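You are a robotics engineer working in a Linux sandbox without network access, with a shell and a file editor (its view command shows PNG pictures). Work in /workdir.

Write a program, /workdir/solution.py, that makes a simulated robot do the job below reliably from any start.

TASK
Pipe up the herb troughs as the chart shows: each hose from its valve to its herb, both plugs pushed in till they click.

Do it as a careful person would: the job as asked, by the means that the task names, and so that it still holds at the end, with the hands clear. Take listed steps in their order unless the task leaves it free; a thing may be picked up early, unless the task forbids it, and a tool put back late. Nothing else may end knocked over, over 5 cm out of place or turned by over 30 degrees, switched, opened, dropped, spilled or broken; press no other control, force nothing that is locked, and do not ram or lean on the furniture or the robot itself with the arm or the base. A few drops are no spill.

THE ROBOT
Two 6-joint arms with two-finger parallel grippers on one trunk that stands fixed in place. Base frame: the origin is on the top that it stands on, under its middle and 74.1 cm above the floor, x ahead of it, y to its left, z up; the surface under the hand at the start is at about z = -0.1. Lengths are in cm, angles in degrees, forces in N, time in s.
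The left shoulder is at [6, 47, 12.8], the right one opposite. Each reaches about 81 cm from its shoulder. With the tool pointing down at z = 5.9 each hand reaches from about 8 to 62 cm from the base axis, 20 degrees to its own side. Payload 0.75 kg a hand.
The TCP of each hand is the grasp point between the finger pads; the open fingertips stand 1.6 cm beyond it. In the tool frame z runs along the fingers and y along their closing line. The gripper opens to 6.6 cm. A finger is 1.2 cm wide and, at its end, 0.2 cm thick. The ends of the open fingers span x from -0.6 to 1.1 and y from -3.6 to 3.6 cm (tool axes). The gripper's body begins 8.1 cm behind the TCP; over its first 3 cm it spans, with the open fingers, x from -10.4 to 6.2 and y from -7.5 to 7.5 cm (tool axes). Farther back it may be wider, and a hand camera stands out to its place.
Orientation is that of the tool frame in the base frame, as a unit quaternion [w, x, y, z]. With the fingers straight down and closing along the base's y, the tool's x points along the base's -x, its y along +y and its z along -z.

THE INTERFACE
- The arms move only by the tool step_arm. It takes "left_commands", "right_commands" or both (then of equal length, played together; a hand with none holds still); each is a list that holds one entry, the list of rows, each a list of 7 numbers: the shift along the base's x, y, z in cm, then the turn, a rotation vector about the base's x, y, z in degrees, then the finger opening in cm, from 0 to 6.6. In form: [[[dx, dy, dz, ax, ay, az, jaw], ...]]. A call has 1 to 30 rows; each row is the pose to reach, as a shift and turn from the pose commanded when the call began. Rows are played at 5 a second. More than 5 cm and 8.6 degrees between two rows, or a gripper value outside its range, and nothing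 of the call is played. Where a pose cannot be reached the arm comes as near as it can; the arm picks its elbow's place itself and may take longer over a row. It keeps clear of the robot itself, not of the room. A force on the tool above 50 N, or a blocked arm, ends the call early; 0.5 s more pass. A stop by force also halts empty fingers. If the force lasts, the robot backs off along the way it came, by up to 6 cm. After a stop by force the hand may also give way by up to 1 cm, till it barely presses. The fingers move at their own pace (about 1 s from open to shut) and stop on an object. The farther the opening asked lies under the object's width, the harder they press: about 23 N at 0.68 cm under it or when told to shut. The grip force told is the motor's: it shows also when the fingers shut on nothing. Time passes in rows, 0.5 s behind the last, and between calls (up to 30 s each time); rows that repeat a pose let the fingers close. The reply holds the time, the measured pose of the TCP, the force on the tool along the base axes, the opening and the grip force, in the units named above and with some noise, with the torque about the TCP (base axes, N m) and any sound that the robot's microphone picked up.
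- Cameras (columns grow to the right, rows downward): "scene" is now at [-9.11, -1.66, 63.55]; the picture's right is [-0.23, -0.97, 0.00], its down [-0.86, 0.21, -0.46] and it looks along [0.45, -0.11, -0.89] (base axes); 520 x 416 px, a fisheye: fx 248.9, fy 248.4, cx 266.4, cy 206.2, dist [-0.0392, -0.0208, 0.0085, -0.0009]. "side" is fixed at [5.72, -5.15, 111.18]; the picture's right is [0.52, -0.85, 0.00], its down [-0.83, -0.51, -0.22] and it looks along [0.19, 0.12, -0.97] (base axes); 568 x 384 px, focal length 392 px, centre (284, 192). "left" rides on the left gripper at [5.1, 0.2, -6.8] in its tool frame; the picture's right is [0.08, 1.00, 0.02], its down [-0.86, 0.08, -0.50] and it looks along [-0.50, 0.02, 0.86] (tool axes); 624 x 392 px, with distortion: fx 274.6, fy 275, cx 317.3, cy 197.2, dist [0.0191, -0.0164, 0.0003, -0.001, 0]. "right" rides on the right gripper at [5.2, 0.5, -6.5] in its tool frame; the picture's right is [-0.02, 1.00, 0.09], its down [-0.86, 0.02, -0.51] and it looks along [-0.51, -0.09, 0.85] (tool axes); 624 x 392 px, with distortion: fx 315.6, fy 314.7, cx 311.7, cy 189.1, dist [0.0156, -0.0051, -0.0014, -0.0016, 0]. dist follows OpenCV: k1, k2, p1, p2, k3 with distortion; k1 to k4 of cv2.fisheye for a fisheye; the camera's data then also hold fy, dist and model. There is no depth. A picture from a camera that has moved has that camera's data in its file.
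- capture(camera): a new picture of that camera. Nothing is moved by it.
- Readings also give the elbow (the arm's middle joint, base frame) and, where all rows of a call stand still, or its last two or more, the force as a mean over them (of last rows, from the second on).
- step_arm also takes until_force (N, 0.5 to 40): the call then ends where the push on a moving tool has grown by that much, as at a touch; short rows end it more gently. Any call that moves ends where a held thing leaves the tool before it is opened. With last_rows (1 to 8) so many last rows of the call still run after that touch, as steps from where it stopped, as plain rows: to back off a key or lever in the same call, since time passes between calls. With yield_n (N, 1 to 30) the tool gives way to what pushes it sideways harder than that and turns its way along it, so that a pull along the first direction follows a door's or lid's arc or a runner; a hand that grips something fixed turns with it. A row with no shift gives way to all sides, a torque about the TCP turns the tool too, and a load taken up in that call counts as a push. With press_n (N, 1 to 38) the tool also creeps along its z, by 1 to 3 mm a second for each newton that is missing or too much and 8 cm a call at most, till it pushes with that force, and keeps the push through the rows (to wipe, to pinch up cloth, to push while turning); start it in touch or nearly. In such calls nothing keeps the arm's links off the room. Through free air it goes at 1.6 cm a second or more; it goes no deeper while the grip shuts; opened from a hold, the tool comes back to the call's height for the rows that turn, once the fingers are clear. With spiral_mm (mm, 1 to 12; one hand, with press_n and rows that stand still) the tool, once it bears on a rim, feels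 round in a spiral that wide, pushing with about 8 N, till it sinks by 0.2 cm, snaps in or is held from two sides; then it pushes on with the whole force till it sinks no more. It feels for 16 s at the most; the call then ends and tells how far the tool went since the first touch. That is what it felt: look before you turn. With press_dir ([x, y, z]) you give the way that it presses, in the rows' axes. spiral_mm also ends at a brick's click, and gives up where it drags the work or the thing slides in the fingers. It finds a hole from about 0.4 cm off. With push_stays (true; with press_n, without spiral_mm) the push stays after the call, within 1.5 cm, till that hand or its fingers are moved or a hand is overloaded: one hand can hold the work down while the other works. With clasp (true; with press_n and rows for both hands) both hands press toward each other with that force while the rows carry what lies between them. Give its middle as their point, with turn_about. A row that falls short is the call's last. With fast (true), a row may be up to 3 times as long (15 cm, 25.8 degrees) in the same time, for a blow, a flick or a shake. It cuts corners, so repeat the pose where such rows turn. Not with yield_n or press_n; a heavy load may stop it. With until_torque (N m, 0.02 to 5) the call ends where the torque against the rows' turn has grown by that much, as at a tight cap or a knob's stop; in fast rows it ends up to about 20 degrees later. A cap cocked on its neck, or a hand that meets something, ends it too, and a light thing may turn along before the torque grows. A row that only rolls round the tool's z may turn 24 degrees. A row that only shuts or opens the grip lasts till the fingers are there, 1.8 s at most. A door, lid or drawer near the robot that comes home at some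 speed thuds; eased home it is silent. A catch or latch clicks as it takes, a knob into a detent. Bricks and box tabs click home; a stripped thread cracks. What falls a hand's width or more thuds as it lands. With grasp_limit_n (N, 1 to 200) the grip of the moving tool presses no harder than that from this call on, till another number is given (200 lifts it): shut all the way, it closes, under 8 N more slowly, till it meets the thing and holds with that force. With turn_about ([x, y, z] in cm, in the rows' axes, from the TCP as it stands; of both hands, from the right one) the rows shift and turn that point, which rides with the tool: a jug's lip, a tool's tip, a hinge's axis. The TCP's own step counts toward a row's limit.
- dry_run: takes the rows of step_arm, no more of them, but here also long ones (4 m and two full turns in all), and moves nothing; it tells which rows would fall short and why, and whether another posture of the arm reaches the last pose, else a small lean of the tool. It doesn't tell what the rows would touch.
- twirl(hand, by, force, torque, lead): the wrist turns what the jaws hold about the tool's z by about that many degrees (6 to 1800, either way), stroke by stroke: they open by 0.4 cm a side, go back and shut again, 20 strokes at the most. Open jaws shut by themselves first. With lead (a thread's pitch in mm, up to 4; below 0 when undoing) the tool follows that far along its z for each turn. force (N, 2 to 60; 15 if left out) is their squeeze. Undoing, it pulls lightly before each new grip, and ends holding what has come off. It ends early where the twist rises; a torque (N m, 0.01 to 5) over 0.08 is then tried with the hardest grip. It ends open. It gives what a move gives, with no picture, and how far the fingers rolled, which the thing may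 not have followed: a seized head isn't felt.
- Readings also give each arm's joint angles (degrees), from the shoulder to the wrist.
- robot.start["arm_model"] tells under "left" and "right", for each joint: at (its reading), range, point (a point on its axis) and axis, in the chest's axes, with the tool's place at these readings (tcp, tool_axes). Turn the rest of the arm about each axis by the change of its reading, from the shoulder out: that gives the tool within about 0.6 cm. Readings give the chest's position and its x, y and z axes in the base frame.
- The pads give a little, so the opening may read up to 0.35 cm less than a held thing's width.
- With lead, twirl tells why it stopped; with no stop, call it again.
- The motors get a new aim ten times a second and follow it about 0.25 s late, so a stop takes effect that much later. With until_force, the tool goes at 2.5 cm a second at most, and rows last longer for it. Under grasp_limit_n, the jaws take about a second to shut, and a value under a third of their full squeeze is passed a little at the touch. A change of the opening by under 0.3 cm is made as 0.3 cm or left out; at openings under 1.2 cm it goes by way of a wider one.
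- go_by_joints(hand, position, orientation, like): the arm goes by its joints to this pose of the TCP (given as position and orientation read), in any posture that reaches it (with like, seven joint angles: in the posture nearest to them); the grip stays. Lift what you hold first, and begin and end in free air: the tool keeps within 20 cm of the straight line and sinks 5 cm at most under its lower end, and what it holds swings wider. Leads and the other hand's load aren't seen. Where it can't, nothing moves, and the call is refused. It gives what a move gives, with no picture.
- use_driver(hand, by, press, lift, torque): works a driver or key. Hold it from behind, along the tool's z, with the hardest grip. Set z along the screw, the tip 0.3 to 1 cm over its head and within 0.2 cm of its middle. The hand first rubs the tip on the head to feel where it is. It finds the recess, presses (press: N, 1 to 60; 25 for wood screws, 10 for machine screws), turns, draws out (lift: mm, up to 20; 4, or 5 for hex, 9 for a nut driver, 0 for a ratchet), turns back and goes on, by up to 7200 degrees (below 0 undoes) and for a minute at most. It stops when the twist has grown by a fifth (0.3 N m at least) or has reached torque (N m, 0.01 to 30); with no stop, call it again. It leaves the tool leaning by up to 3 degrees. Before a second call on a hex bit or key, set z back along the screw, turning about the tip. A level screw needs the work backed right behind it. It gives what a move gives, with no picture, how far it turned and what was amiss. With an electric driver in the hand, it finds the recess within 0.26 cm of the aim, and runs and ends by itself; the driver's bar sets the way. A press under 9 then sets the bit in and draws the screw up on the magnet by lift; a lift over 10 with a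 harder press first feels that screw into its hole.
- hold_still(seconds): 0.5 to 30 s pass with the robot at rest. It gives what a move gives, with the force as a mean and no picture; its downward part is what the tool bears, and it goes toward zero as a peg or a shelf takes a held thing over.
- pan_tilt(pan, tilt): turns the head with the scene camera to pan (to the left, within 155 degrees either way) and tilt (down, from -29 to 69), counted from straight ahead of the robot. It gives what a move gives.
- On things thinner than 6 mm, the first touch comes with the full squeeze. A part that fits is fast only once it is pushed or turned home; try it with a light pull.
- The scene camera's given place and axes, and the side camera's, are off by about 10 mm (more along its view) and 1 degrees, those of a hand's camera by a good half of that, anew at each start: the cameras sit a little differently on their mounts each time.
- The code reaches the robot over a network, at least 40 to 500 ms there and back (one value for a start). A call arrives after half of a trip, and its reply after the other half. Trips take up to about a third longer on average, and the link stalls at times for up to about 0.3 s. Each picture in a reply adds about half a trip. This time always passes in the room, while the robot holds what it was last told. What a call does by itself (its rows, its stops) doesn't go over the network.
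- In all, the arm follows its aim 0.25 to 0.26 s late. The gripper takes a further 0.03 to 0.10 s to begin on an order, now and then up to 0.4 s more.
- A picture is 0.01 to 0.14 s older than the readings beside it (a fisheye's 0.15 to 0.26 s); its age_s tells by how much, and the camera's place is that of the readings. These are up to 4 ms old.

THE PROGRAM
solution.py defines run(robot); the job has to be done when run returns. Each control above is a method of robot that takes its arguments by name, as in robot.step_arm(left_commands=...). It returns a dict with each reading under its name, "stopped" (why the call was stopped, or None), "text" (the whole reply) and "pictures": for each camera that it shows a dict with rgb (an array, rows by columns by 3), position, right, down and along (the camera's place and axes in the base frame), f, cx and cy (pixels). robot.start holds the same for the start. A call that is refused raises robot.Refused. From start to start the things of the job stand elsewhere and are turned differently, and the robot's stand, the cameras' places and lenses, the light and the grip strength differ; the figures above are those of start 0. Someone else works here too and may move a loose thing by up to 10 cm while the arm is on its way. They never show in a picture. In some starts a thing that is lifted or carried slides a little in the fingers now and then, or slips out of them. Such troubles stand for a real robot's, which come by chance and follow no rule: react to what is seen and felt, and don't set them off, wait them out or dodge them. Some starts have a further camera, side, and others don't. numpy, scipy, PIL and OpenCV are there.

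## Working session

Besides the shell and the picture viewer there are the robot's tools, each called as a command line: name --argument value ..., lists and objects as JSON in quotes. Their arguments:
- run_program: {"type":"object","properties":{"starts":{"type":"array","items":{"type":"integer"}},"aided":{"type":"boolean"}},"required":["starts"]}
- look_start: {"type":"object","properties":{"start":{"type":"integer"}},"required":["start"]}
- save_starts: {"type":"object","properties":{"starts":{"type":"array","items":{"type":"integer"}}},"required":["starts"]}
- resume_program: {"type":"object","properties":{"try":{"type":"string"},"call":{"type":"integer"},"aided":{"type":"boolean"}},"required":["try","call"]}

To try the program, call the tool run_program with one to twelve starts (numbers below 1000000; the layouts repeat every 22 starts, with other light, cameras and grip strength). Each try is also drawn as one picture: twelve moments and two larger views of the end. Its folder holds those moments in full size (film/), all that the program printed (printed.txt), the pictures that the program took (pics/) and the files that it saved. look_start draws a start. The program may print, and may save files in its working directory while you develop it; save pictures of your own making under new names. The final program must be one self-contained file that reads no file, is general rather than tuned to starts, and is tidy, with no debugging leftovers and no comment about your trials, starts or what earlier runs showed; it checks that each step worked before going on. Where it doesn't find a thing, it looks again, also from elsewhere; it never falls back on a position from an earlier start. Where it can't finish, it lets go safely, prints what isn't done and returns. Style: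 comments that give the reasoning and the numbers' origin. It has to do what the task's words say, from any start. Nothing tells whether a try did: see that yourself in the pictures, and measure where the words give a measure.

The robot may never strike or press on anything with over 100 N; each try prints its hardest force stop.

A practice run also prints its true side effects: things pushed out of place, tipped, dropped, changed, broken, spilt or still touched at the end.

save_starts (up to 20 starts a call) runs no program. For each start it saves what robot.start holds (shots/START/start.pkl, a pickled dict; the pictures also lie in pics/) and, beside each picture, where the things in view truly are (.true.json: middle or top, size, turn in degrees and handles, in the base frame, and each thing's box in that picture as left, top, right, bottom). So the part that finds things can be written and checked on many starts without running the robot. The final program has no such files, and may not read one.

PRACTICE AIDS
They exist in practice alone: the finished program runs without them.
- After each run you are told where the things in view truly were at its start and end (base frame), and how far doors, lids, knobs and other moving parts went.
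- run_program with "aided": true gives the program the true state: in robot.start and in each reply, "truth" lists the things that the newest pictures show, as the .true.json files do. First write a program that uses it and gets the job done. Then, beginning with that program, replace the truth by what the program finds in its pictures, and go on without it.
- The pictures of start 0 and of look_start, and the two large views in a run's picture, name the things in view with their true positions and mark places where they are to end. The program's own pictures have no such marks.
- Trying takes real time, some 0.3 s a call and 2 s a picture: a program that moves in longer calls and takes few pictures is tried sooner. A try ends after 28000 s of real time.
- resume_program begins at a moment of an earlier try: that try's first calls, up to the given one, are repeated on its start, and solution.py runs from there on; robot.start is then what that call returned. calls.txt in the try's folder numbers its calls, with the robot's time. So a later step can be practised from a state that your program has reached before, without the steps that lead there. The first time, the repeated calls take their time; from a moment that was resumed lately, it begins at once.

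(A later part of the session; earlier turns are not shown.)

```bash
cd /workdir && cat parts/60_job.py
```

```text
# ---------------------------------------------------------------------------
# Looking round
# ---------------------------------------------------------------------------
class End:
    """One of the ten connections to make."""

    def __init__(self, colour, box, y):
        self.colour, self.box, self.y = colour, box, y
        self.clicked = False
        self.pulled = False     # its plug has just been pulled clear by the hose
        self.setbacks = self.misses = 0

    def __str__(self):
        return f"the {self.colour} plug at the {self.box.name}"

    @property
    def filled(self):
        return self.y in self.box.filled

    def seat(self, depth=SEATED):
        """Where the barrel's middle is when the spigot's end is that deep in the socket."""
        return self.box.world([depth - TIP - FACE, self.y, SOCKET_Z])

    def aim(self, depth):
        """Where to steer the spigot's end (in, left, up); after a miss, a little off."""
        return np.r_[depth, [(0, 0), (0, 0.15), (0, -0.15), (0.15, 0), (-0.15, 0)][self.misses % 5]]


class Site:
    """The robot at its table, and what it knows about the things there."""

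    def __init__(self, robot):
        self.robot, self.belief = robot, Belief()
        self.arms = [Arm(robot, name, self.belief) for name in ("left", "right")]
        self.head = self.belief.add(0, CAMERA_ERROR)
        self.troughs = [Box(self.belief, "long trough", 11.79, (7.59, 0.0, -7.59)),
                        Box(self.belief, "short trough", 8.51, (4.28, -4.28))]
        self.block = Box(self.belief, "valve block", 9.59, (7.62, 3.81, 0.0, -3.81, -7.62))
        self.boxes = [*self.troughs, self.block]
        self.chart, self.plug = Chart(self.belief), Plug(self.belief)
        self.planner = Planner(self.boxes, self.chart, self.plug)
        self.ends, self.scene = [], None

    @staticmethod
    def rest_pose(arm, tilt=10):
        """High and to the side, out of the scene camera's and the other arm's way."""
        return np.array([32.0, 38.0 * arm.side, 28.0]), attitude(0, tilt)

    def park(self, arm):
        for _ in range(4):
            try:
                p, rot = arm.pose()
                if norm(p - self.rest_pose(arm)[0]) > 4:
                    if p[2] < self.belief.table + 4:
                        arm.move(*backed(p, rot))
                    self.planner.go(arm, self.rest_pose(arm))
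                    arm.anchor()
                return
            except Setback:     # it is close to something: back off, and try from there
                with contextlib.suppress(Setback):
                    arm.command([(arm.aim[0] - 3 * arm.aim[1][:, 2] + [-1, 0, 1], arm.aim[1])])
        raise Setback(f"the {arm.name} arm cannot get clear")

    def use(self, arm):
        """Only one arm works at a time."""
        self.park(self.arms[arm is self.arms[0]])
        return arm

    def nearer_arm(self, place):
        return self.arms[int(place[1] < 0)]

    def find_fingers(self, arm):
        """Swings the arm aside above all things, and learns how its camera sits,
        from the fingertips against the table."""
        arm.move(*self.rest_pose(arm), via=[(arm.pose()[0] * [1, 1, 0] + 28 * UP, arm.pose()[1])])
        arm.anchor()
        for jaw in (JAW_OPEN, JAW):
            arm.set_jaw(jaw)
            for tilt in (-15, -25, -5):
                arm.move(*self.rest_pose(arm, tilt))
                if learn(arm.look(), Fingers(arm), met=0.8):
                    break
        arm.move(*self.rest_pose(arm))

    def table_top(self, view):
        """The scene picture's pixels in which something may stand on the table."""
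        origin, axes = self.chart.frame()
        along = np.linspace(-57, 57, 9)
        outline = np.vstack([cuboid([3 - origin[0]], along, [-Chart.RAISED]), cuboid([12], along, [-6])])
        board = self.chart.world(cuboid([0], np.linspace(-22, 22, 5), [0, 31]))
        return view.fill(origin + outline @ turn([0, 0, yaw_of(axes[:, 0])]).T) & ~view.fill(board, 1)

    def open_ground(self, view):
        """The pixels in which a loose plug may lie."""
        allowed = ~view.hidden if view.arm else self.table_top(view)
        parts = [box.world(part) for box in self.boxes for part in box.bulk]
        parts += [self.chart.world(cuboid([0, 12], [15 * side, 19.5 * side], [-13.5, 0])) for side in (1, -1)]
        parts += [end.seat() + 1.15 * Plug.BARREL @ end.box.frame()[1].T for end in self.ends if end.filled]
        for corners in parts:
            if ((corners - view.p) @ view.rot[:, 2]).min() > 1:
                allowed = allowed & ~view.fill(corners, 2)
        return allowed

    def look_over(self):
        """Takes a scene picture with the arms out of the way, and finds anew
        whatever is not where it was. Tells whether chart and boxes all show."""
        for arm in self.arms:
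            self.park(arm)
        view = self.scene = View(self.robot.capture(camera="scene")["pictures"]["scene"], self.belief, self.head)
        if Fit(view, self.chart).met < 0.6 and not self.chart.locate(view):
            return False
        allowed, found = self.table_top(view), []
        for box in self.boxes:
            found.append(box.locate(view, allowed))
            allowed &= ~view.fill(box.world(np.vstack(box.bulk)), 1)
        return all(found)

    def aim_camera(self, arm, point, yaw, tilt, distance):
        """Brings a point into the picture's upper half, where no finger is, as nearly
        from the given direction as the arm can manage. Tells whether it could."""
        sight = arm.camera[0] + distance * unit(np.array([-0.33, 0.0, 1.0]))
        options = []
        for change in cuboid([0, -15, 15, -35, 35, -60, 60], [0, -10, 10, -20, 22, -35], [0]):
            rot = attitude(yaw + change[0], tilt + change[1])
            goal = point - rot @ sight, rot
            options.append((self.planner.rate(arm, [goal]) + norm(change / [30, 15, 1]), goal))
        for cost, goal in cheapest(options)[:6]:
            via = self.planner.route(arm, goal)
            if via is not None:
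                self.use(arm).move(*goal, via=via)
                return True
        return False

    def survey(self, arm, box):
        """Measures a box from several sides, which also calibrates the arm, and reads its labels."""
        found = 0
        for y, yaw, tilt, distance in [(0, 0, 35, 26), (3, 15, 42, 20), (-3, -15, 30, 20),
                                       (0, 0, 45, 30), (6, 0, 35, 22), (-6, 0, 35, 22)]:
            if self.aim_camera(arm, box.world([-FACE, y, LABEL_Z]), box.yaw + yaw, tilt, distance):
                view = arm.look()
                if learn(view, box, met=0.7, seen=45):
                    box.read_labels(view)
                    found += 1
            if found >= 3 and len(box.labels) == len(box.sockets):
                return
        if not found or len(box.labels) < len(box.sockets):
            raise Setback(f"the labels on the {box.name} cannot be read")

    def prepare(self):
        """Finds the chart and the boxes, and works out which plug goes where."""
        for arm in self.arms:
            if self.scene is None:
                self.find_fingers(arm)
        for pan, tilt in ((0, 52), (-12, 47), (12, 57)):    # each shows the chart and the whole table
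            self.robot.pan_tilt(pan=pan, tilt=tilt)
            self.robot.hold_still(seconds=0.5)              # the fisheye's pictures lag
            if self.look_over():
                break
        else:
            raise Setback("the chart and the boxes are not all to be seen")
        colours, digits, words = self.chart.read(self.scene)
        for arm, box in itertools.product(self.arms, self.boxes):
            if box is self.block or arm is self.nearer_arm(box.frame()[0]):
                self.survey(arm, box)
        # The chart's numbers and words are matched with those on the boxes as pictures.
        for prints, boxes in ((digits, [self.block]), (words, self.troughs)):
            sockets = [(box, y) for box in boxes for y in box.sockets]
            likeness = [[printed @ box.labels[y] for box, y in sockets] for printed in prints]
            matches = linear_sum_assignment(likeness, maximize=True)[1]
            self.ends += [End(colour, *sockets[k]) for colour, k in zip(colours, matches)]

    def clutter(self, places, yaw):
        """How much lies where the fingers come down beside a plug, from 0 to 1."""
        beside = cuboid(np.linspace(-1.5, 1.5, 5), [-1.8, -1.3, 1.3, 1.8], [0]) @ turn([0, 0, yaw]).T
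        shade = self.scene.sample(self.scene.rgb.min(axis=2), places[..., None, :] + beside)
        return ramp(shade, 0.8, 0.4).mean(axis=-1)

    def inspect(self, arm, colour, place):
        """Measures the plug that was sighted at place from above. Returns that
        picture, or None if the plug is not there."""
        if not self.aim_camera(arm, place, 0, 0, 21):
            return None
        view = arm.look()
        ground = self.open_ground(view)
        plugs = find_plugs(view, colour, ground & view.fill(place + cuboid([-4, 4], [-4, 4], [0])))
        for at, yaw in sorted(plugs, key=lambda plug: norm(plug[0] - place)):
            guesses = []
            # A hose across it can mislead, and its ends look alike but for the hose.
            for more in (0, 180, 45, -135, -45, 135, 90, -90):
                self.plug.expect(colour, at, yaw + more)
                fit = Fit(view, self.plug)
                x, y, z, way, _ = fit.values(self.plug.pose)
                middle = view.on_level(view.project([x, y, z + self.belief.table]), at[2])[0]
                guesses.append((fit.met + 0.3 * trace_hose(view, ground, middle, way, 3)[1].mean(), way))
                if len(guesses) > 1 and max(guesses)[0] > 1.1:
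                    break
            self.plug.expect(colour, at, max(guesses)[1])
            if learn(view, self.plug, met=0.4):
                return view
        return None

    def search(self, end):
        """Goes over the table with the hands' cameras, for a plug that the scene
        camera does not show. Returns its picture from above."""
        spots = cuboid([14, 28, 41, 52], [-38, -12, 12, 38], [self.belief.table])
        for spot in spots[np.argsort(norm(spots - end.seat(-8)))]:
            arm = self.nearer_arm(spot)
            if self.aim_camera(arm, spot, 0, 0, 30):
                view = arm.look_wide()
                for place, _ in find_plugs(view, end.colour, self.open_ground(view)):
                    view = self.inspect(arm, end.colour, place)
                    if view:
                        return view
        raise Setback("the plug is nowhere to be seen")

    def measure_depth(self, end):
        """How deep a plug is in the socket, seen from above; None if none is there."""
        for yaw, tilt in ((0, 12), (25, 25), (-25, 25)):
            arms = sorted(self.arms, key=lambda arm: arm is not self.nearer_arm(end.seat(-10)))
            arm = next((arm for arm in arms if self.aim_camera(arm, end.seat(), end.box.yaw + yaw, tilt, 18)), None)
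            if arm is None:
                continue
            view = arm.look()
            self.belief.loosen(end.box.pose, [0.1, 0.1, 0.5])
            learn(view, end.box, met=0.5)
            self.plug.expect(end.colour, end.seat(), end.box.yaw, (0.3, 0.3, 0.15, 3, 3))
            if learn(view, self.plug, met=0.5):
                # A picture tells distance poorly, but the socket's height is known.
                at = view.on_level(view.project(self.plug.place), end.seat()[2])[0]
                return (at - end.seat(0)) @ heading(end.box.yaw)
        return None


# ---------------------------------------------------------------------------
# Taking plugs up and putting them down
# ---------------------------------------------------------------------------
class Handling(Site):
    STANDOFF = -4.0     # the spigot's depth at which a carry ends

    def __init__(self, robot):
        super().__init__(robot)
        self.approaches = {}

    def approach(self, arm, end, tilt):
        """(strain, roll, lift) of the best way to a socket with a grip of that tilt.
        Rolling the hand about the plug brings the wrist nearer to the shoulder, or
        away from a neighbour. It needs 10 degrees either way to twist, better 20."""
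        def pose(roll, depth=SEATED, lift=0.0):
            return grip_pose(end.seat(depth) + lift * UP, end.box.yaw, tilt, roll)

        key = arm, end, tilt, *np.round(end.seat())
        if key not in self.approaches:
            rolls = np.arange(-60, 61, 10)
            seated = np.array([self.planner.rate(arm, [pose(roll)]) for roll in rolls])
            costs = (ndimage.maximum_filter(seated, 3) + 0.3 * ndimage.maximum_filter(seated.clip(0, 4), 5)
                     + (rolls / 30) ** 2)
            options = [(cost + extra + 0.5 * self.planner.rate(arm, [pose(roll, self.STANDOFF, lift), pose(roll)]), roll, lift)
                       for cost, roll in cheapest(zip(costs[1:-1], rolls[1:-1]))[:3] for lift, extra in ((CARRY, 0), (0.7, 0.7))]
            self.approaches[key] = min(options, default=(np.inf, 0, 0))
        return self.approaches[key]

    def grip_strain(self, arm, place, yaw, tilt):
        p, rot = grip_pose(place, yaw, tilt)
        return self.planner.rate(arm, [(p - back * heading(yaw) + lift * UP, rot) for back, lift in ((4, 8), (2, 3), (0, 0))])

    def plan(self, end, place, yaw):
        """(arm, tilt) of a grip that serves both for picking the plug up and for pushing it in."""
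        options = []
        # At 35 degrees the camera sights well along the plug, and the fingers still clear the table.
        for arm, tilt in itertools.product(self.arms, (35, 28, 42, 22, 17, 48)):
            strain = self.grip_strain(arm, place, yaw, tilt) + ((tilt - 35) / 14) ** 2
            if strain < np.inf:
                far = norm(end.seat() - arm.chain.points[1]) / 30
                options.append((strain + self.approach(arm, end, tilt)[0] + far, arm, tilt))
        return next((option[1:] for option in cheapest(options)), None)

    def any_grip(self, place, yaw):
        """(arm, tilt) of a grip that at least serves to lay the plug down elsewhere."""
        grips = itertools.product(self.arms, (20, 10, 0, 30, -15, 45, -30))
        options = [(self.grip_strain(arm, place, yaw, tilt) + abs(tilt - 15) / 20, arm, tilt) for arm, tilt in grips]
        return next((option[1:] for option in cheapest(options)), None)

    def in_the_way(self, view):
        """The pixels that show hoses, or plugs other than the inspected one."""
        black = (view.rgb.max(axis=2) < 0.33) & ~view.masks[self.plug.colour]
        for part in (Plug.SPIGOT, Plug.SLEEVE):
            black &= ~view.fill(self.plug.world(part), 2)
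        coloured = np.any([view.masks[colour] for colour in COLOURS if colour != "white"], axis=0)
        return (black | coloured & ~view.fill(self.plug.world(Plug.BARREL), 4)) & self.open_ground(view)
< truncated lines 290-448 >
...         if len(pulls) < 12 and self.planner.rate(arm, [first, *between([first, last], 3, 20)]) < 6:
                pulls.append((cost + 8 * (self.plan(end, spot, trail) is None), arm, first, last))
        return next((pull[1:] for pull in cheapest(pulls)), None)

    def pull_clear(self, arm, end):
        """Draws the inspected plug onto open ground by its hose; tells whether a way was found."""
        at, behind = self.plug.place, self.plug.place - 8 * heading(yaw_of(self.plug.way))
        if not self.aim_camera(arm, np.array([min(at[0], behind[0]), (at[1] + behind[1]) / 2, at[2]]), 0, 0, 26):
            return False
        view = arm.look_wide()
        learn(view, self.plug, met=0.4)
        pull = self.plan_pull(view, end)
        if pull is None:
            return False
        arm, (p0, r0), (p1, r1) = pull
        self.planner.go(self.use(arm), backed(p0, r0, 7))
        arm.settle(*backed(p0, r0, 2))
        arm.move(p0, r0, pace=0.25, push=GENTLY)
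        arm.set_jaw(0)
        try:
            if arm.opening < 0.7:       # else there are two hoses between the fingers
                arm.move(p1 + 0.7 * UP, r1, via=[(p0 + 1.2 * UP, r0), (p1 + 1.2 * UP, r1)], pace=0.3, push=GENTLY)
        finally:
            arm.set_jaw(JAW)
        return True


# ---------------------------------------------------------------------------
# Pushing plugs in, and the job as a whole
# ---------------------------------------------------------------------------
class Job(Handling):
    PATIENCE = 8        # setbacks after which a plug is given up
    SIGHT_ERROR = 0.08 * UP     # a spigot in its socket is measured that much above it

    def sight_socket(self, arm, end, slip=0.4, shove=0.02):
        """Measures plug and box in one picture; the box may have been shoved by so
        many cm. Returns whether it was made out, and the spigot's end from the
        socket's mouth (in, left, up)."""
        view = arm.look()
        self.check_grip(view, slip)
        self.belief.loosen(end.box.pose, shove * np.array([1, 1, 5]))
        seen = learn(view, end.box, met=0.55, seen=8)
        return seen, (self.plug.world([TIP, 0, 0]) - end.seat(TIP)) @ turn([0, 0, end.box.yaw]) - self.SIGHT_ERROR

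    def tip_pose(self, end, tip, roll):
        """The hand's pose that brings the spigot's end there, pointing into the socket."""
        return self.plug_pose(end.seat(0) + turn([0, 0, end.box.yaw]) @ (tip + self.SIGHT_ERROR), end.box.yaw, roll)

    def line_up(self, arm, end, roll):
        """Brings the spigot to the socket's mouth. The plug hides the socket for the
        last 1.5 cm; there the rest of the box's face guides it. Joints that
        keep their way are the most exact, so every correction also goes forward."""
        for depths in [(-3.5, -2.3, -1.3, -0.7), (-0.4,)] + 2 * [(-1.7, -1.1, -0.7), (-0.4,)]:
            for depth in depths:
                arm.move(*self.tip_pose(end, end.aim(depth), roll), pace=0.4)
                seen, tip = self.sight_socket(arm, end)
                if not (seen or depth > -2 or self.sight_socket(arm, end, shove=0.5)[0]):
                    raise Setback("the socket is not where it was")
            if norm((tip - end.aim(0))[1:]) < 0.14:     # the mouth is a funnel that catches from about 2 mm
                break
        if not self.grip_is_sound():
            raise Setback("the plug has slid in the fingers")
        arm.move(*self.tip_pose(end, end.aim(-0.05), roll), pace=0.4, push=GENTLY)

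    def twist(self, arm, pose, angles, push):
        """Rolls the hand about the plug's axis, to the angles in turn and back to the
        pose, pushing along the axis. The strokes ease in and out, to shake the box less."""
        lever, axis, via = arm.pose()[0] - self.plug.place, heading(yaw_of(self.plug.way)), []
        for first, last in zip([0, *angles], [*angles, 0]):
            for phase in np.linspace(0, np.pi, 3 + int(abs(last - first) / 3.7))[1:]:
                roll = turn((first + (last - first) * (1 - np.cos(phase)) / 2) * axis)
                via.append((pose[0] - lever + roll @ lever, roll @ pose[1]))
        arm.move(*pose, via=via[:-1], pace=0.95, push=push * axis)

    def twist_range(self, arm, end):
        """How far the hand has room to roll either way; 22 degrees are plenty."""
        def is_free(angle):
            roll = turn(angle * heading(end.box.yaw))
            track = arm.chain.follow(arm.q, between([(p, rot), (end.seat() + roll @ (p - self.plug.place), roll @ rot)], 3, 10))
            return arm.chain.allows(track, 6) and self.planner.clearance(arm, track[-1:])[1] > 0

        p, rot = arm.pose()
        return [way * next((angle for angle in (22, 18, 14, 10) if is_free(way * angle)), 6) for way in (1, -1)]

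    def press_home(self, arm, end, roll, angles):
        """Twists the plug to and fro under a light push until it clicks; tells whether it did.

        A straight push takes about 15 N. A box may give way at half of that, and
        once it has slid by half a centimetre it goes on sliding at 3 N; the other
        hand cannot reach the troughs to hold them. Twisted, the plug creeps in at
        2 to 5 N. So the push grows only while the plug sticks and the box stands.
        """
        push, deepest, hand = 2.0, -1.0, arm.pose()[0]
        seat = first_seat = end.seat()
        for step in range(45):
            seen, tip = self.sight_socket(arm, end, slip=1.0, shove=0.04 + 0.5 * norm(arm.pose()[0] - hand))
            inside, shoved, hand = tip[0] > 0.1, norm(end.seat() - first_seat), arm.pose()[0]
            missed = norm(tip[1:]) > 0.4 or not inside and (push > (5.5 if tip[0] > -0.1 else 3.5) or shoved > 0.8)
            if missed or shoved > 2.0 or tip[0] > SEATED + 0.3 or tip[0] > SEATED - 0.1 and push > 7:
                break
            if (end.seat() - seat) @ heading(end.box.yaw) > 0.17:
                push, seat = max(push - 1.5, 1.5), end.seat()
            elif tip[0] < deepest + 0.03:
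                push += 0.5 if push < 4 else 0.3
            deepest = max(deepest, tip[0])
            # Once the socket holds the spigot's end, the hand lines up with that, or it would wedge it.
            aim = tip + [0.05, 0, 0] if inside else end.aim(0.1)
            strokes = np.tile(angles if inside else np.clip(angles, -8, 8), 1 + (np.ptp(angles) < 25 or not inside))
            self.twist(arm, self.tip_pose(end, aim, roll), strokes[::(-1) ** step], push)
            if arm.heard_click:
                break
        return arm.heard_click

    def draw_out(self, arm, end, angles):
        """Twists the plug out again, since a plain pull would drag the box along.
        Returns how deep it still is."""
        p = arm.pose()[0]
        for _ in range(12):
            depth = self.sight_socket(arm, end, slip=1.0, shove=0.1 + 0.5 * norm(arm.pose()[0] - p))[1][0]
            (p, rot), axis = arm.pose(), heading(end.box.yaw)
            if depth < 0.1:
                arm.move(p - 3 * axis, rot, pace=0.3, push=GENTLY)
                return depth - 3
            self.twist(arm, (p - 0.05 * axis, rot), angles, -2.5)
        return depth

    def work_in(self, arm, end, roll):
        """Works the lined-up plug in. Tells whether it is in the socket now, clicked or stuck."""
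        angles, depth = self.twist_range(arm, end), 0.0
        arm.heard_click = False
        try:
            # Should a click go unheard, the plug is deep and withstands a pull.
            depth = SEATED if self.press_home(arm, end, roll, angles) else self.draw_out(arm, end, angles)
            end.clicked = depth > SEATED - 0.2
        except Setback as setback:      # leave it, rather than drag the box about by it
            print(f"{end}: {setback}")
            depth = (self.plug.place - end.seat(0.2)) @ heading(end.box.yaw)
            end.clicked = arm.heard_click
        if end.clicked or depth > 0:
            end.box.filled.add(end.y)
        else:
            end.box.filled.discard(end.y)
        return end.filled

    def leave(self, arm, end, lift):
        """Lets go of a plug in its socket, and backs off without catching its hose."""
        self.let_go(arm)
        (p, rot), axis = arm.pose(), heading(end.box.yaw)
        arm.move(p - 4 * axis + lift * UP, rot, via=[backed(p, rot, 0.6 * lift)], pace=0.4, push=GENTLY)
        if not end.clicked:
            raise Setback("the plug is stuck short of the click")

    def connect(self, arm, end):
        """Carries the held plug to its socket and pushes it home."""
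        strain, roll, lift = self.approach(arm, end, self.plug.tilt)
        if strain == np.inf:
            raise Setback("the socket cannot be reached with this grip")
        self.planner.go(arm, self.plug_pose(end.seat(self.STANDOFF) + lift * UP, end.box.yaw, roll))
        self.sight_socket(arm, end, slip=1.5, shove=0.1)
        if not self.grip_is_sound() or abs(pitch_of(self.plug.way)) > 12:
            raise Setback("the plug has slid in the fingers")
        for _ in range(3):
            self.line_up(arm, end, roll)
            if self.work_in(arm, end, roll):
                return self.leave(arm, end, lift)
            end.misses += 1
        raise Setback("the plug does not go in")

    def reseat(self, end):
        """Takes a new grip on a plug that is in its socket but has not clicked."""
        if self.measure_depth(end) is None:
            return end.box.filled.discard(end.y)
        grip = self.plan(end, end.seat(-2), end.box.yaw)
        if grip is None:
            raise Setback("the socket cannot be reached")
        arm, (_, roll, lift) = grip[0], self.approach(grip[0], end, grip[1])
        self.grip(*grip, roll=roll)
        if not self.work_in(arm, end, roll):
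            raise Setback("the plug has to be put in anew")
        self.leave(arm, end, lift)

    def fetch(self, end, place, arm):
        """Brings the plug that was sighted at place to its socket, or else to where it can be taken better."""
        view = place is not None and self.inspect(arm, end.colour, place) or self.search(end)
        crowding, run_up, draw_back = self.way_in(view)
        place, yaw = self.plug.place, yaw_of(self.plug.way)
        direct = self.plan(end, place, yaw)
        grip = direct or self.any_grip(place, yaw)
        # A hose right across the fingers' place is a crowding of about 1.
        hemmed_in = crowding + 0.1 * run_up * end.setbacks > 0.15
        end.pulled = (grip is None or hemmed_in and not end.pulled) and self.pull_clear(view.arm, end)
        if end.pulled:
            return
        if grip is None:
            raise Setback("the plug cannot be taken as it lies")
        self.grip(*grip, run_up)
        self.lift(grip[0], draw_back)
        if direct:
            self.connect(grip[0], end)
        else:
            self.lay_down(grip[0], end)

    def candidates(self):
        """(cost, end, place, yaw) for the loose plugs in the scene picture, the most promising first."""
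        sighted, allowed = [], self.open_ground(self.scene)
        for colour in COLOURS:
            ends = sorted((e for e in self.ends if e.colour == colour and not e.filled), key=lambda e: e.seat()[1])
            plugs = find_plugs(self.scene, colour, allowed, len(ends))
            # The right plug goes to the right socket, so that the hose gets no loop.
            plugs.sort(key=lambda plug: plug[0][1])
            if len(plugs) == 1:
                ends.sort(key=lambda e: norm(e.seat() - plugs[0][0]))
            sighted += [(end, *plug, ends) for end, plug in zip(ends, plugs)]
        options = []
        for end, place, yaw, ends in sighted:
            # Short carries disturb least, and a hose that is begun gets finished.
            # Before its sockets it hangs in the air, where it bars the way to other plugs.
            hanging = np.array([e.seat(depth) for e in ends for depth in range(-12, 1, 2)])
            barred = sum(ramp(norm((hanging - at)[:, :2]).min(), 6, 2) for other, at, *_ in sighted if other not in ends)
            cost = (norm(end.seat() - place) + 40 * self.clutter(place, yaw) + 25 * len(ends) + 8 * barred
                    + 12 * end.setbacks - 30 * end.pulled)
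            options.append((cost, end, place, yaw))
        return cheapest(options)

    def next_step(self, ends):
        """(end, place, arm): best a plug that can go straight in, else any in sight, else one to search for."""
        fewest = min(end.setbacks for end in ends)
        options = [option[1:] for option in self.candidates() if option[1] in ends and option[1].setbacks < fewest + 3]
        for end, place, yaw in options:
            grip = self.plan(end, place, yaw)
            if grip:
                return end, place, grip[0]
        for end, place, _ in options:
            return end, place, self.nearer_arm(place)
        return min(ends, key=lambda end: end.setbacks), None, None

    def check_plugs(self):
        """Looks whether the plugs are still home: a tug on a hose may have drawn one."""
        for end in sorted((end for end in self.ends if end.clicked), key=lambda end: end.seat(-10)[1]):
            depth = self.measure_depth(end)
            end.clicked = depth is not None and depth > SEATED - 0.3    # it is measured to about 1 mm

    def work(self):
        """Connects plug after plug, until a last look finds nothing more to do."""
        checked = False
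        for _ in range(60):
            self.look_over()
            ends = [end for end in self.ends if not end.clicked and end.setbacks < self.PATIENCE]
            if not ends and checked:
                return
            checked = not ends
            if checked:
                self.check_plugs()
                continue
            end, place, arm = next(((end, None, None) for end in ends if end.filled), None) or self.next_step(ends)
            try:
                if end.filled:
                    self.reseat(end)
                else:
                    self.fetch(end, place, arm)
            except Setback as setback:
                print(f"{end}: {setback}")
                end.setbacks += 1
                if self.plug.arm and end.filled:
                    self.let_go(self.plug.arm)
                elif self.plug.arm:
                    self.lay_down(self.plug.arm, end)


def run(robot):
    job = Job(robot)
    for _ in range(3):
        try:
            if not job.ends:
                job.prepare()
            job.work()
            break
        except (Setback, robot.Refused) as setback:
            print(f"Interrupted: {setback}")
    for arm in job.arms:
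        with contextlib.suppress(Setback, robot.Refused):
            if job.plug.arm is arm:
                job.let_go(arm)
            job.park(arm)
    missing = [str(end) for end in job.ends if not end.clicked] if job.ends else ["all plugs"]
    print("Not done: " + ", ".join(missing) if missing else "All hoses are connected.")
```

```bash
cd /workdir && sed -n 288,450p parts/60_job.py
```

```text
        coloured = np.any([view.masks[colour] for colour in COLOURS if colour != "white"], axis=0)
        return (black | coloured & ~view.fill(self.plug.world(Plug.BARREL), 4)) & self.open_ground(view)

    def way_in(self, view):
        """(crowding, run_up, draw_back) for the inspected plug: how much hose (cm across)
        lies where the fingers best come down, how far behind the plug that is, and
        how far the plug must be drawn back to get it out from under a hose. Hoses
        over its front can be pushed off; one behind it would shove the plug away."""
        along, across = np.arange(-3.5, 3.3, 0.25), np.arange(-1.6, 1.65, 0.1)
        spots = self.plug.place + cuboid(along, across, [0]) @ turn([0, 0, yaw_of(self.plug.way)]).T
        taken = 0.1 * view.sample(self.in_the_way(view), spots).reshape(len(along), -1)
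        foreign = np.maximum(taken.sum(axis=1) - 0.1 - 0.65 * (along < -2), 0)      # less its own hose
        crowding = foreign + taken[:, abs(across) > 0.85].sum(axis=1)
        options = [(crowding[abs(along + back) < 1].mean(), back) for back in np.arange(0, 2.6, 0.5)]
        crowding, run_up = min(options, key=lambda option: option[0] + 0.06 * option[1])
        crossings = along[(foreign > 0.15) & (along > -run_up)]
        return crowding, run_up, 3.5 - crossings.min() if len(crossings) else 0.0

    def follow_plug(self, view):
        """Measures the lying plug again; the fingers may have stirred it through a hose."""
        if not self.plug.follow(view, [0.03, 0.03, 0.01, 1, 0.5], [0.8, 0.6, 0.05, 8, 3], met=0.4):
            raise Setback("the plug has moved")

    def check_grip(self, view, slip=1.0):
        """Measures how the plug sits in the fingers; it may have slid."""
        drift = slip * np.array([0.08, 0.02, 0.08, 1.5, 3])
        if view.arm.opening < 1.0 or not self.plug.follow(view, drift, [0.3, 0.05, 0.3, 2, 10], met=0.5):
            raise Setback("the plug is not to be seen in the fingers")
        self.plug.hide(view)

    def grip_is_sound(self):
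        """The pads reach under the plug's axis, and stop short of its front."""
        (place, axes), (p, rot) = self.plug.frame(), self.plug.arm.pose()
        toe, heel = (p + np.array([[-0.4, 0, FINGER_END], [0.6, 0, FINGER_END]]) @ rot.T - place) @ axes
        return (toe[2] + heel[2]) / 2 < -0.03 and toe[0] < 1.4 and heel[0] > -1.1

    def grip(self, arm, tilt, run_up=0.0, roll=0.0):
        """Steers the fingers round the inspected plug by the hand's camera, and shuts them."""
        def pose(back=0.0, lift=0.0):
            at, yaw = self.plug.place, yaw_of(self.plug.way)
            at[2] = max(at[2], self.belief.table + BODY_R - 0.35)   # the table is known to about 3 mm
            return grip_pose(at - back * heading(yaw) + lift * UP, yaw, tilt, roll, np.clip(pitch_of(self.plug.way), -15, 8))

        self.planner.go(self.use(arm), pose(run_up + 4, 8))
        for back, lift in ((1.5, 4), (0.6, 1.8)):
            self.follow_plug(arm.look())
            arm.move(*pose(run_up + back, lift), pace=0.5)
        self.follow_plug(arm.look())
        arm.settle(*pose(run_up + 0.5, 1.5))
        if run_up:
            arm.move(*pose(0.3, 0.2), via=[pose(run_up, 0.3)], pace=0.25, push=GENTLY)
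            self.follow_plug(arm.look())
        for _ in range(3):
            arm.move(*pose(), pace=0.25, push=GENTLY)
            self.follow_plug(arm.look())
            if (abs(arm.pose()[0] - pose()[0]) < [0.25, 0.25, 0.1]).all():
                break
        if norm(arm.pose()[0] - pose()[0]) > 0.7:
            raise Setback("the fingers do not get round the plug")
        arm.set_jaw(0)
        self.plug.take(arm)
        if not 1.0 < arm.opening < 1.6:     # the barrel reads about 1.25 cm
            raise Setback("the fingers did not shut on the plug alone")

    def lift(self, arm, draw_back):
        p, rot = arm.pose()
        p = p - draw_back * heading(yaw_of(self.plug.way))
        arm.move(p + 2.5 * UP, rot, via=[(p + 0.4 * UP, rot)], pace=0.5)
        self.check_grip(arm.look())
        if not self.grip_is_sound():
            raise Setback("the plug sits badly in the fingers")
        arm.move(p + (SOCKET_Z + CARRY - BODY_R) * UP, rot)

    def plug_pose(self, place, yaw, roll=0.0):
        """The hand's pose that brings the held plug there, level."""
        (at, axes), (p, rot) = self.plug.frame(), self.plug.arm.pose()
        change = turn([0, 0, yaw]) @ turn([roll, 0, 0]) @ square_up(axes).T
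        return place + change @ (p - at), change @ rot

    def let_go(self, arm):
        with contextlib.suppress(Setback):
            arm.move(*arm.pose(), push=GENTLY)      # ease off first, or the hand would jump
        self.plug.arm = None
        arm.set_jaw(JAW)

    def spot_cost(self, end, spots, yaw):
        """How ill places suit a plug: near things, among hoses, or with its hose
        taut, which would turn it. The shortest hose spans 26 cm with ease."""
        cost = 40 * (ramp(self.planner.gaps(spots), 8, 2) + self.clutter(spots, yaw))
        for twin in self.ends:
            if twin.colour == end.colour and twin.filled:
                cost += 3 * np.maximum(norm(spots - twin.seat(-5)) - 26, 0)
        return cost

    def carry_to_free_spot(self, arm, end):
        """Brings the held plug over a spot from which it can be taken for its socket."""
        here, options = self.plug.place, []
        spots = here * [1, 1, 0] + cuboid(range(-21, 22, 3), range(-21, 22, 3), [self.belief.table + BODY_R])
        for aside in (0, -35, 35):
            yaw = end.box.yaw / 2 + aside
            costs = (self.spot_cost(end, spots, yaw) + 40 * self.clutter(spots, yaw + 90) + abs(aside) / 12
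                     + 0.4 * norm(spots - end.seat(-12)) + 0.3 * norm(spots - here))
            options += zip(costs, spots, itertools.repeat(yaw))
        for _, spot, yaw in cheapest(options)[:60]:
            # Coming in forwards straightens the hose behind the plug.
            above, low = (self.plug_pose(spot - back * heading(yaw) + lift * UP, yaw) for back, lift in ((5, 7), (0, 3)))
            if self.planner.rate(arm, [above, low, self.plug_pose(spot, yaw)]) < 4 and self.plan(end, spot, yaw):
                via = self.planner.route(arm, above)
                if via is not None:
                    return arm.move(*low, via=[*via, above])

    def lay_down(self, arm, end):
        """Puts the held plug on the table, and lets go."""
        with contextlib.suppress(Setback):
            if arm.opening > 0.8 and self.plug.place[2] > self.belief.table + 3.8:
                self.carry_to_free_spot(arm, end)
        with contextlib.suppress(Setback):
            p, rot = arm.pose()
            low = np.r_[p[:2], min(p[2], self.belief.table + 1.8)], rot
            if arm.opening > 0.8 and self.planner.rate(arm, [low]) < np.inf:
                arm.move(*low, pace=0.5, push=GENTLY)
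        self.let_go(arm)

    def hose_grips(self, view):
        """(cost, place, yaw) of the places where the inspected plug's hose lies free."""
        ground = self.open_ground(view)
        path, black = trace_hose(view, ground, self.plug.place, yaw_of(self.plug.way), 12)
        free = ground & ~self.in_the_way(view)
        beside = cuboid(np.linspace(-1.2, 1.2, 7), [-1.6, -1.25, -0.9, -0.6, 0.6, 0.9, 1.25, 1.6], [0])
        grips = []
        for k in range(3, len(path) - 2):
            yaw = yaw_of(path[k - 2] - path[k + 2])
            crowding = 1 - view.sample(free, path[k] + beside @ turn([0, 0, yaw]).T).mean()
            if crowding < 0.12 and black[k - 1:k + 2].min() > 0.5 and black[:k].mean() > 0.5:
                grips.append((60 * crowding + 0.2 * k, path[k], yaw))
        return cheapest(grips)

    def plan_pull(self, view, end):
        """(arm, the hand's pose on the hose, its pose after the pull), or None."""
        def hand(place, yaw, tilt):
            # The fingertips are to touch the table, which is known to about 3 mm.
            rot = attitude(yaw, tilt)
            return np.r_[place[:2], self.belief.table - 0.15 + 0.6 * abs(rot[2, 0])] - FINGER_END * rot[:, 2], rot

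        options = []
        for cost, place, yaw in self.hose_grips(view)[::2]:
            holds = cheapest((self.planner.rate(arm, [backed(*hand(place, yaw + flip, tilt), 7), hand(place, yaw + flip, tilt)])
                              + abs(tilt) / 15 + (arm is not view.arm), arm, flip, tilt)
                             for arm, flip, tilt in itertools.product(self.arms, (0, 180), (0, 20, -20, 40)))
            for (strain, *hold), length, bend in itertools.product(holds[:2], (4, 6, 8, 11, 14), (0, -25, 25, -50, 50, -75, 75)):
                goal = place - length * heading(yaw + bend)
                # The plug trails after the hand.
                trail = yaw_of(self.plug.place - goal)
                spot = goal + norm(self.plug.place - place) * heading(trail) + 0.3 * UP
                passing = self.clutter(np.linspace(place, goal, 6), yaw + bend).mean()
                options.append((cost + strain + self.spot_cost(end, spot[None], trail)[0] + 10 * passing + 0.2 * length
                                + abs(bend) / 40, hold, place, yaw, goal, trail, spot))
        pulls = []
        for cost, (arm, flip, tilt), place, yaw, goal, trail, spot in cheapest(options)[:150]:
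            first, last = hand(place, yaw + flip, tilt), hand(goal, trail + flip, tilt)
            if len(pulls) < 12 and self.planner.rate(arm, [first, *between([first, last], 3, 20)]) < 6:
                pulls.append((cost + 8 * (self.plan(end, spot, trail) is None), arm, first, last))
        return next((pull[1:] for pull in cheapest(pulls)), None)
```

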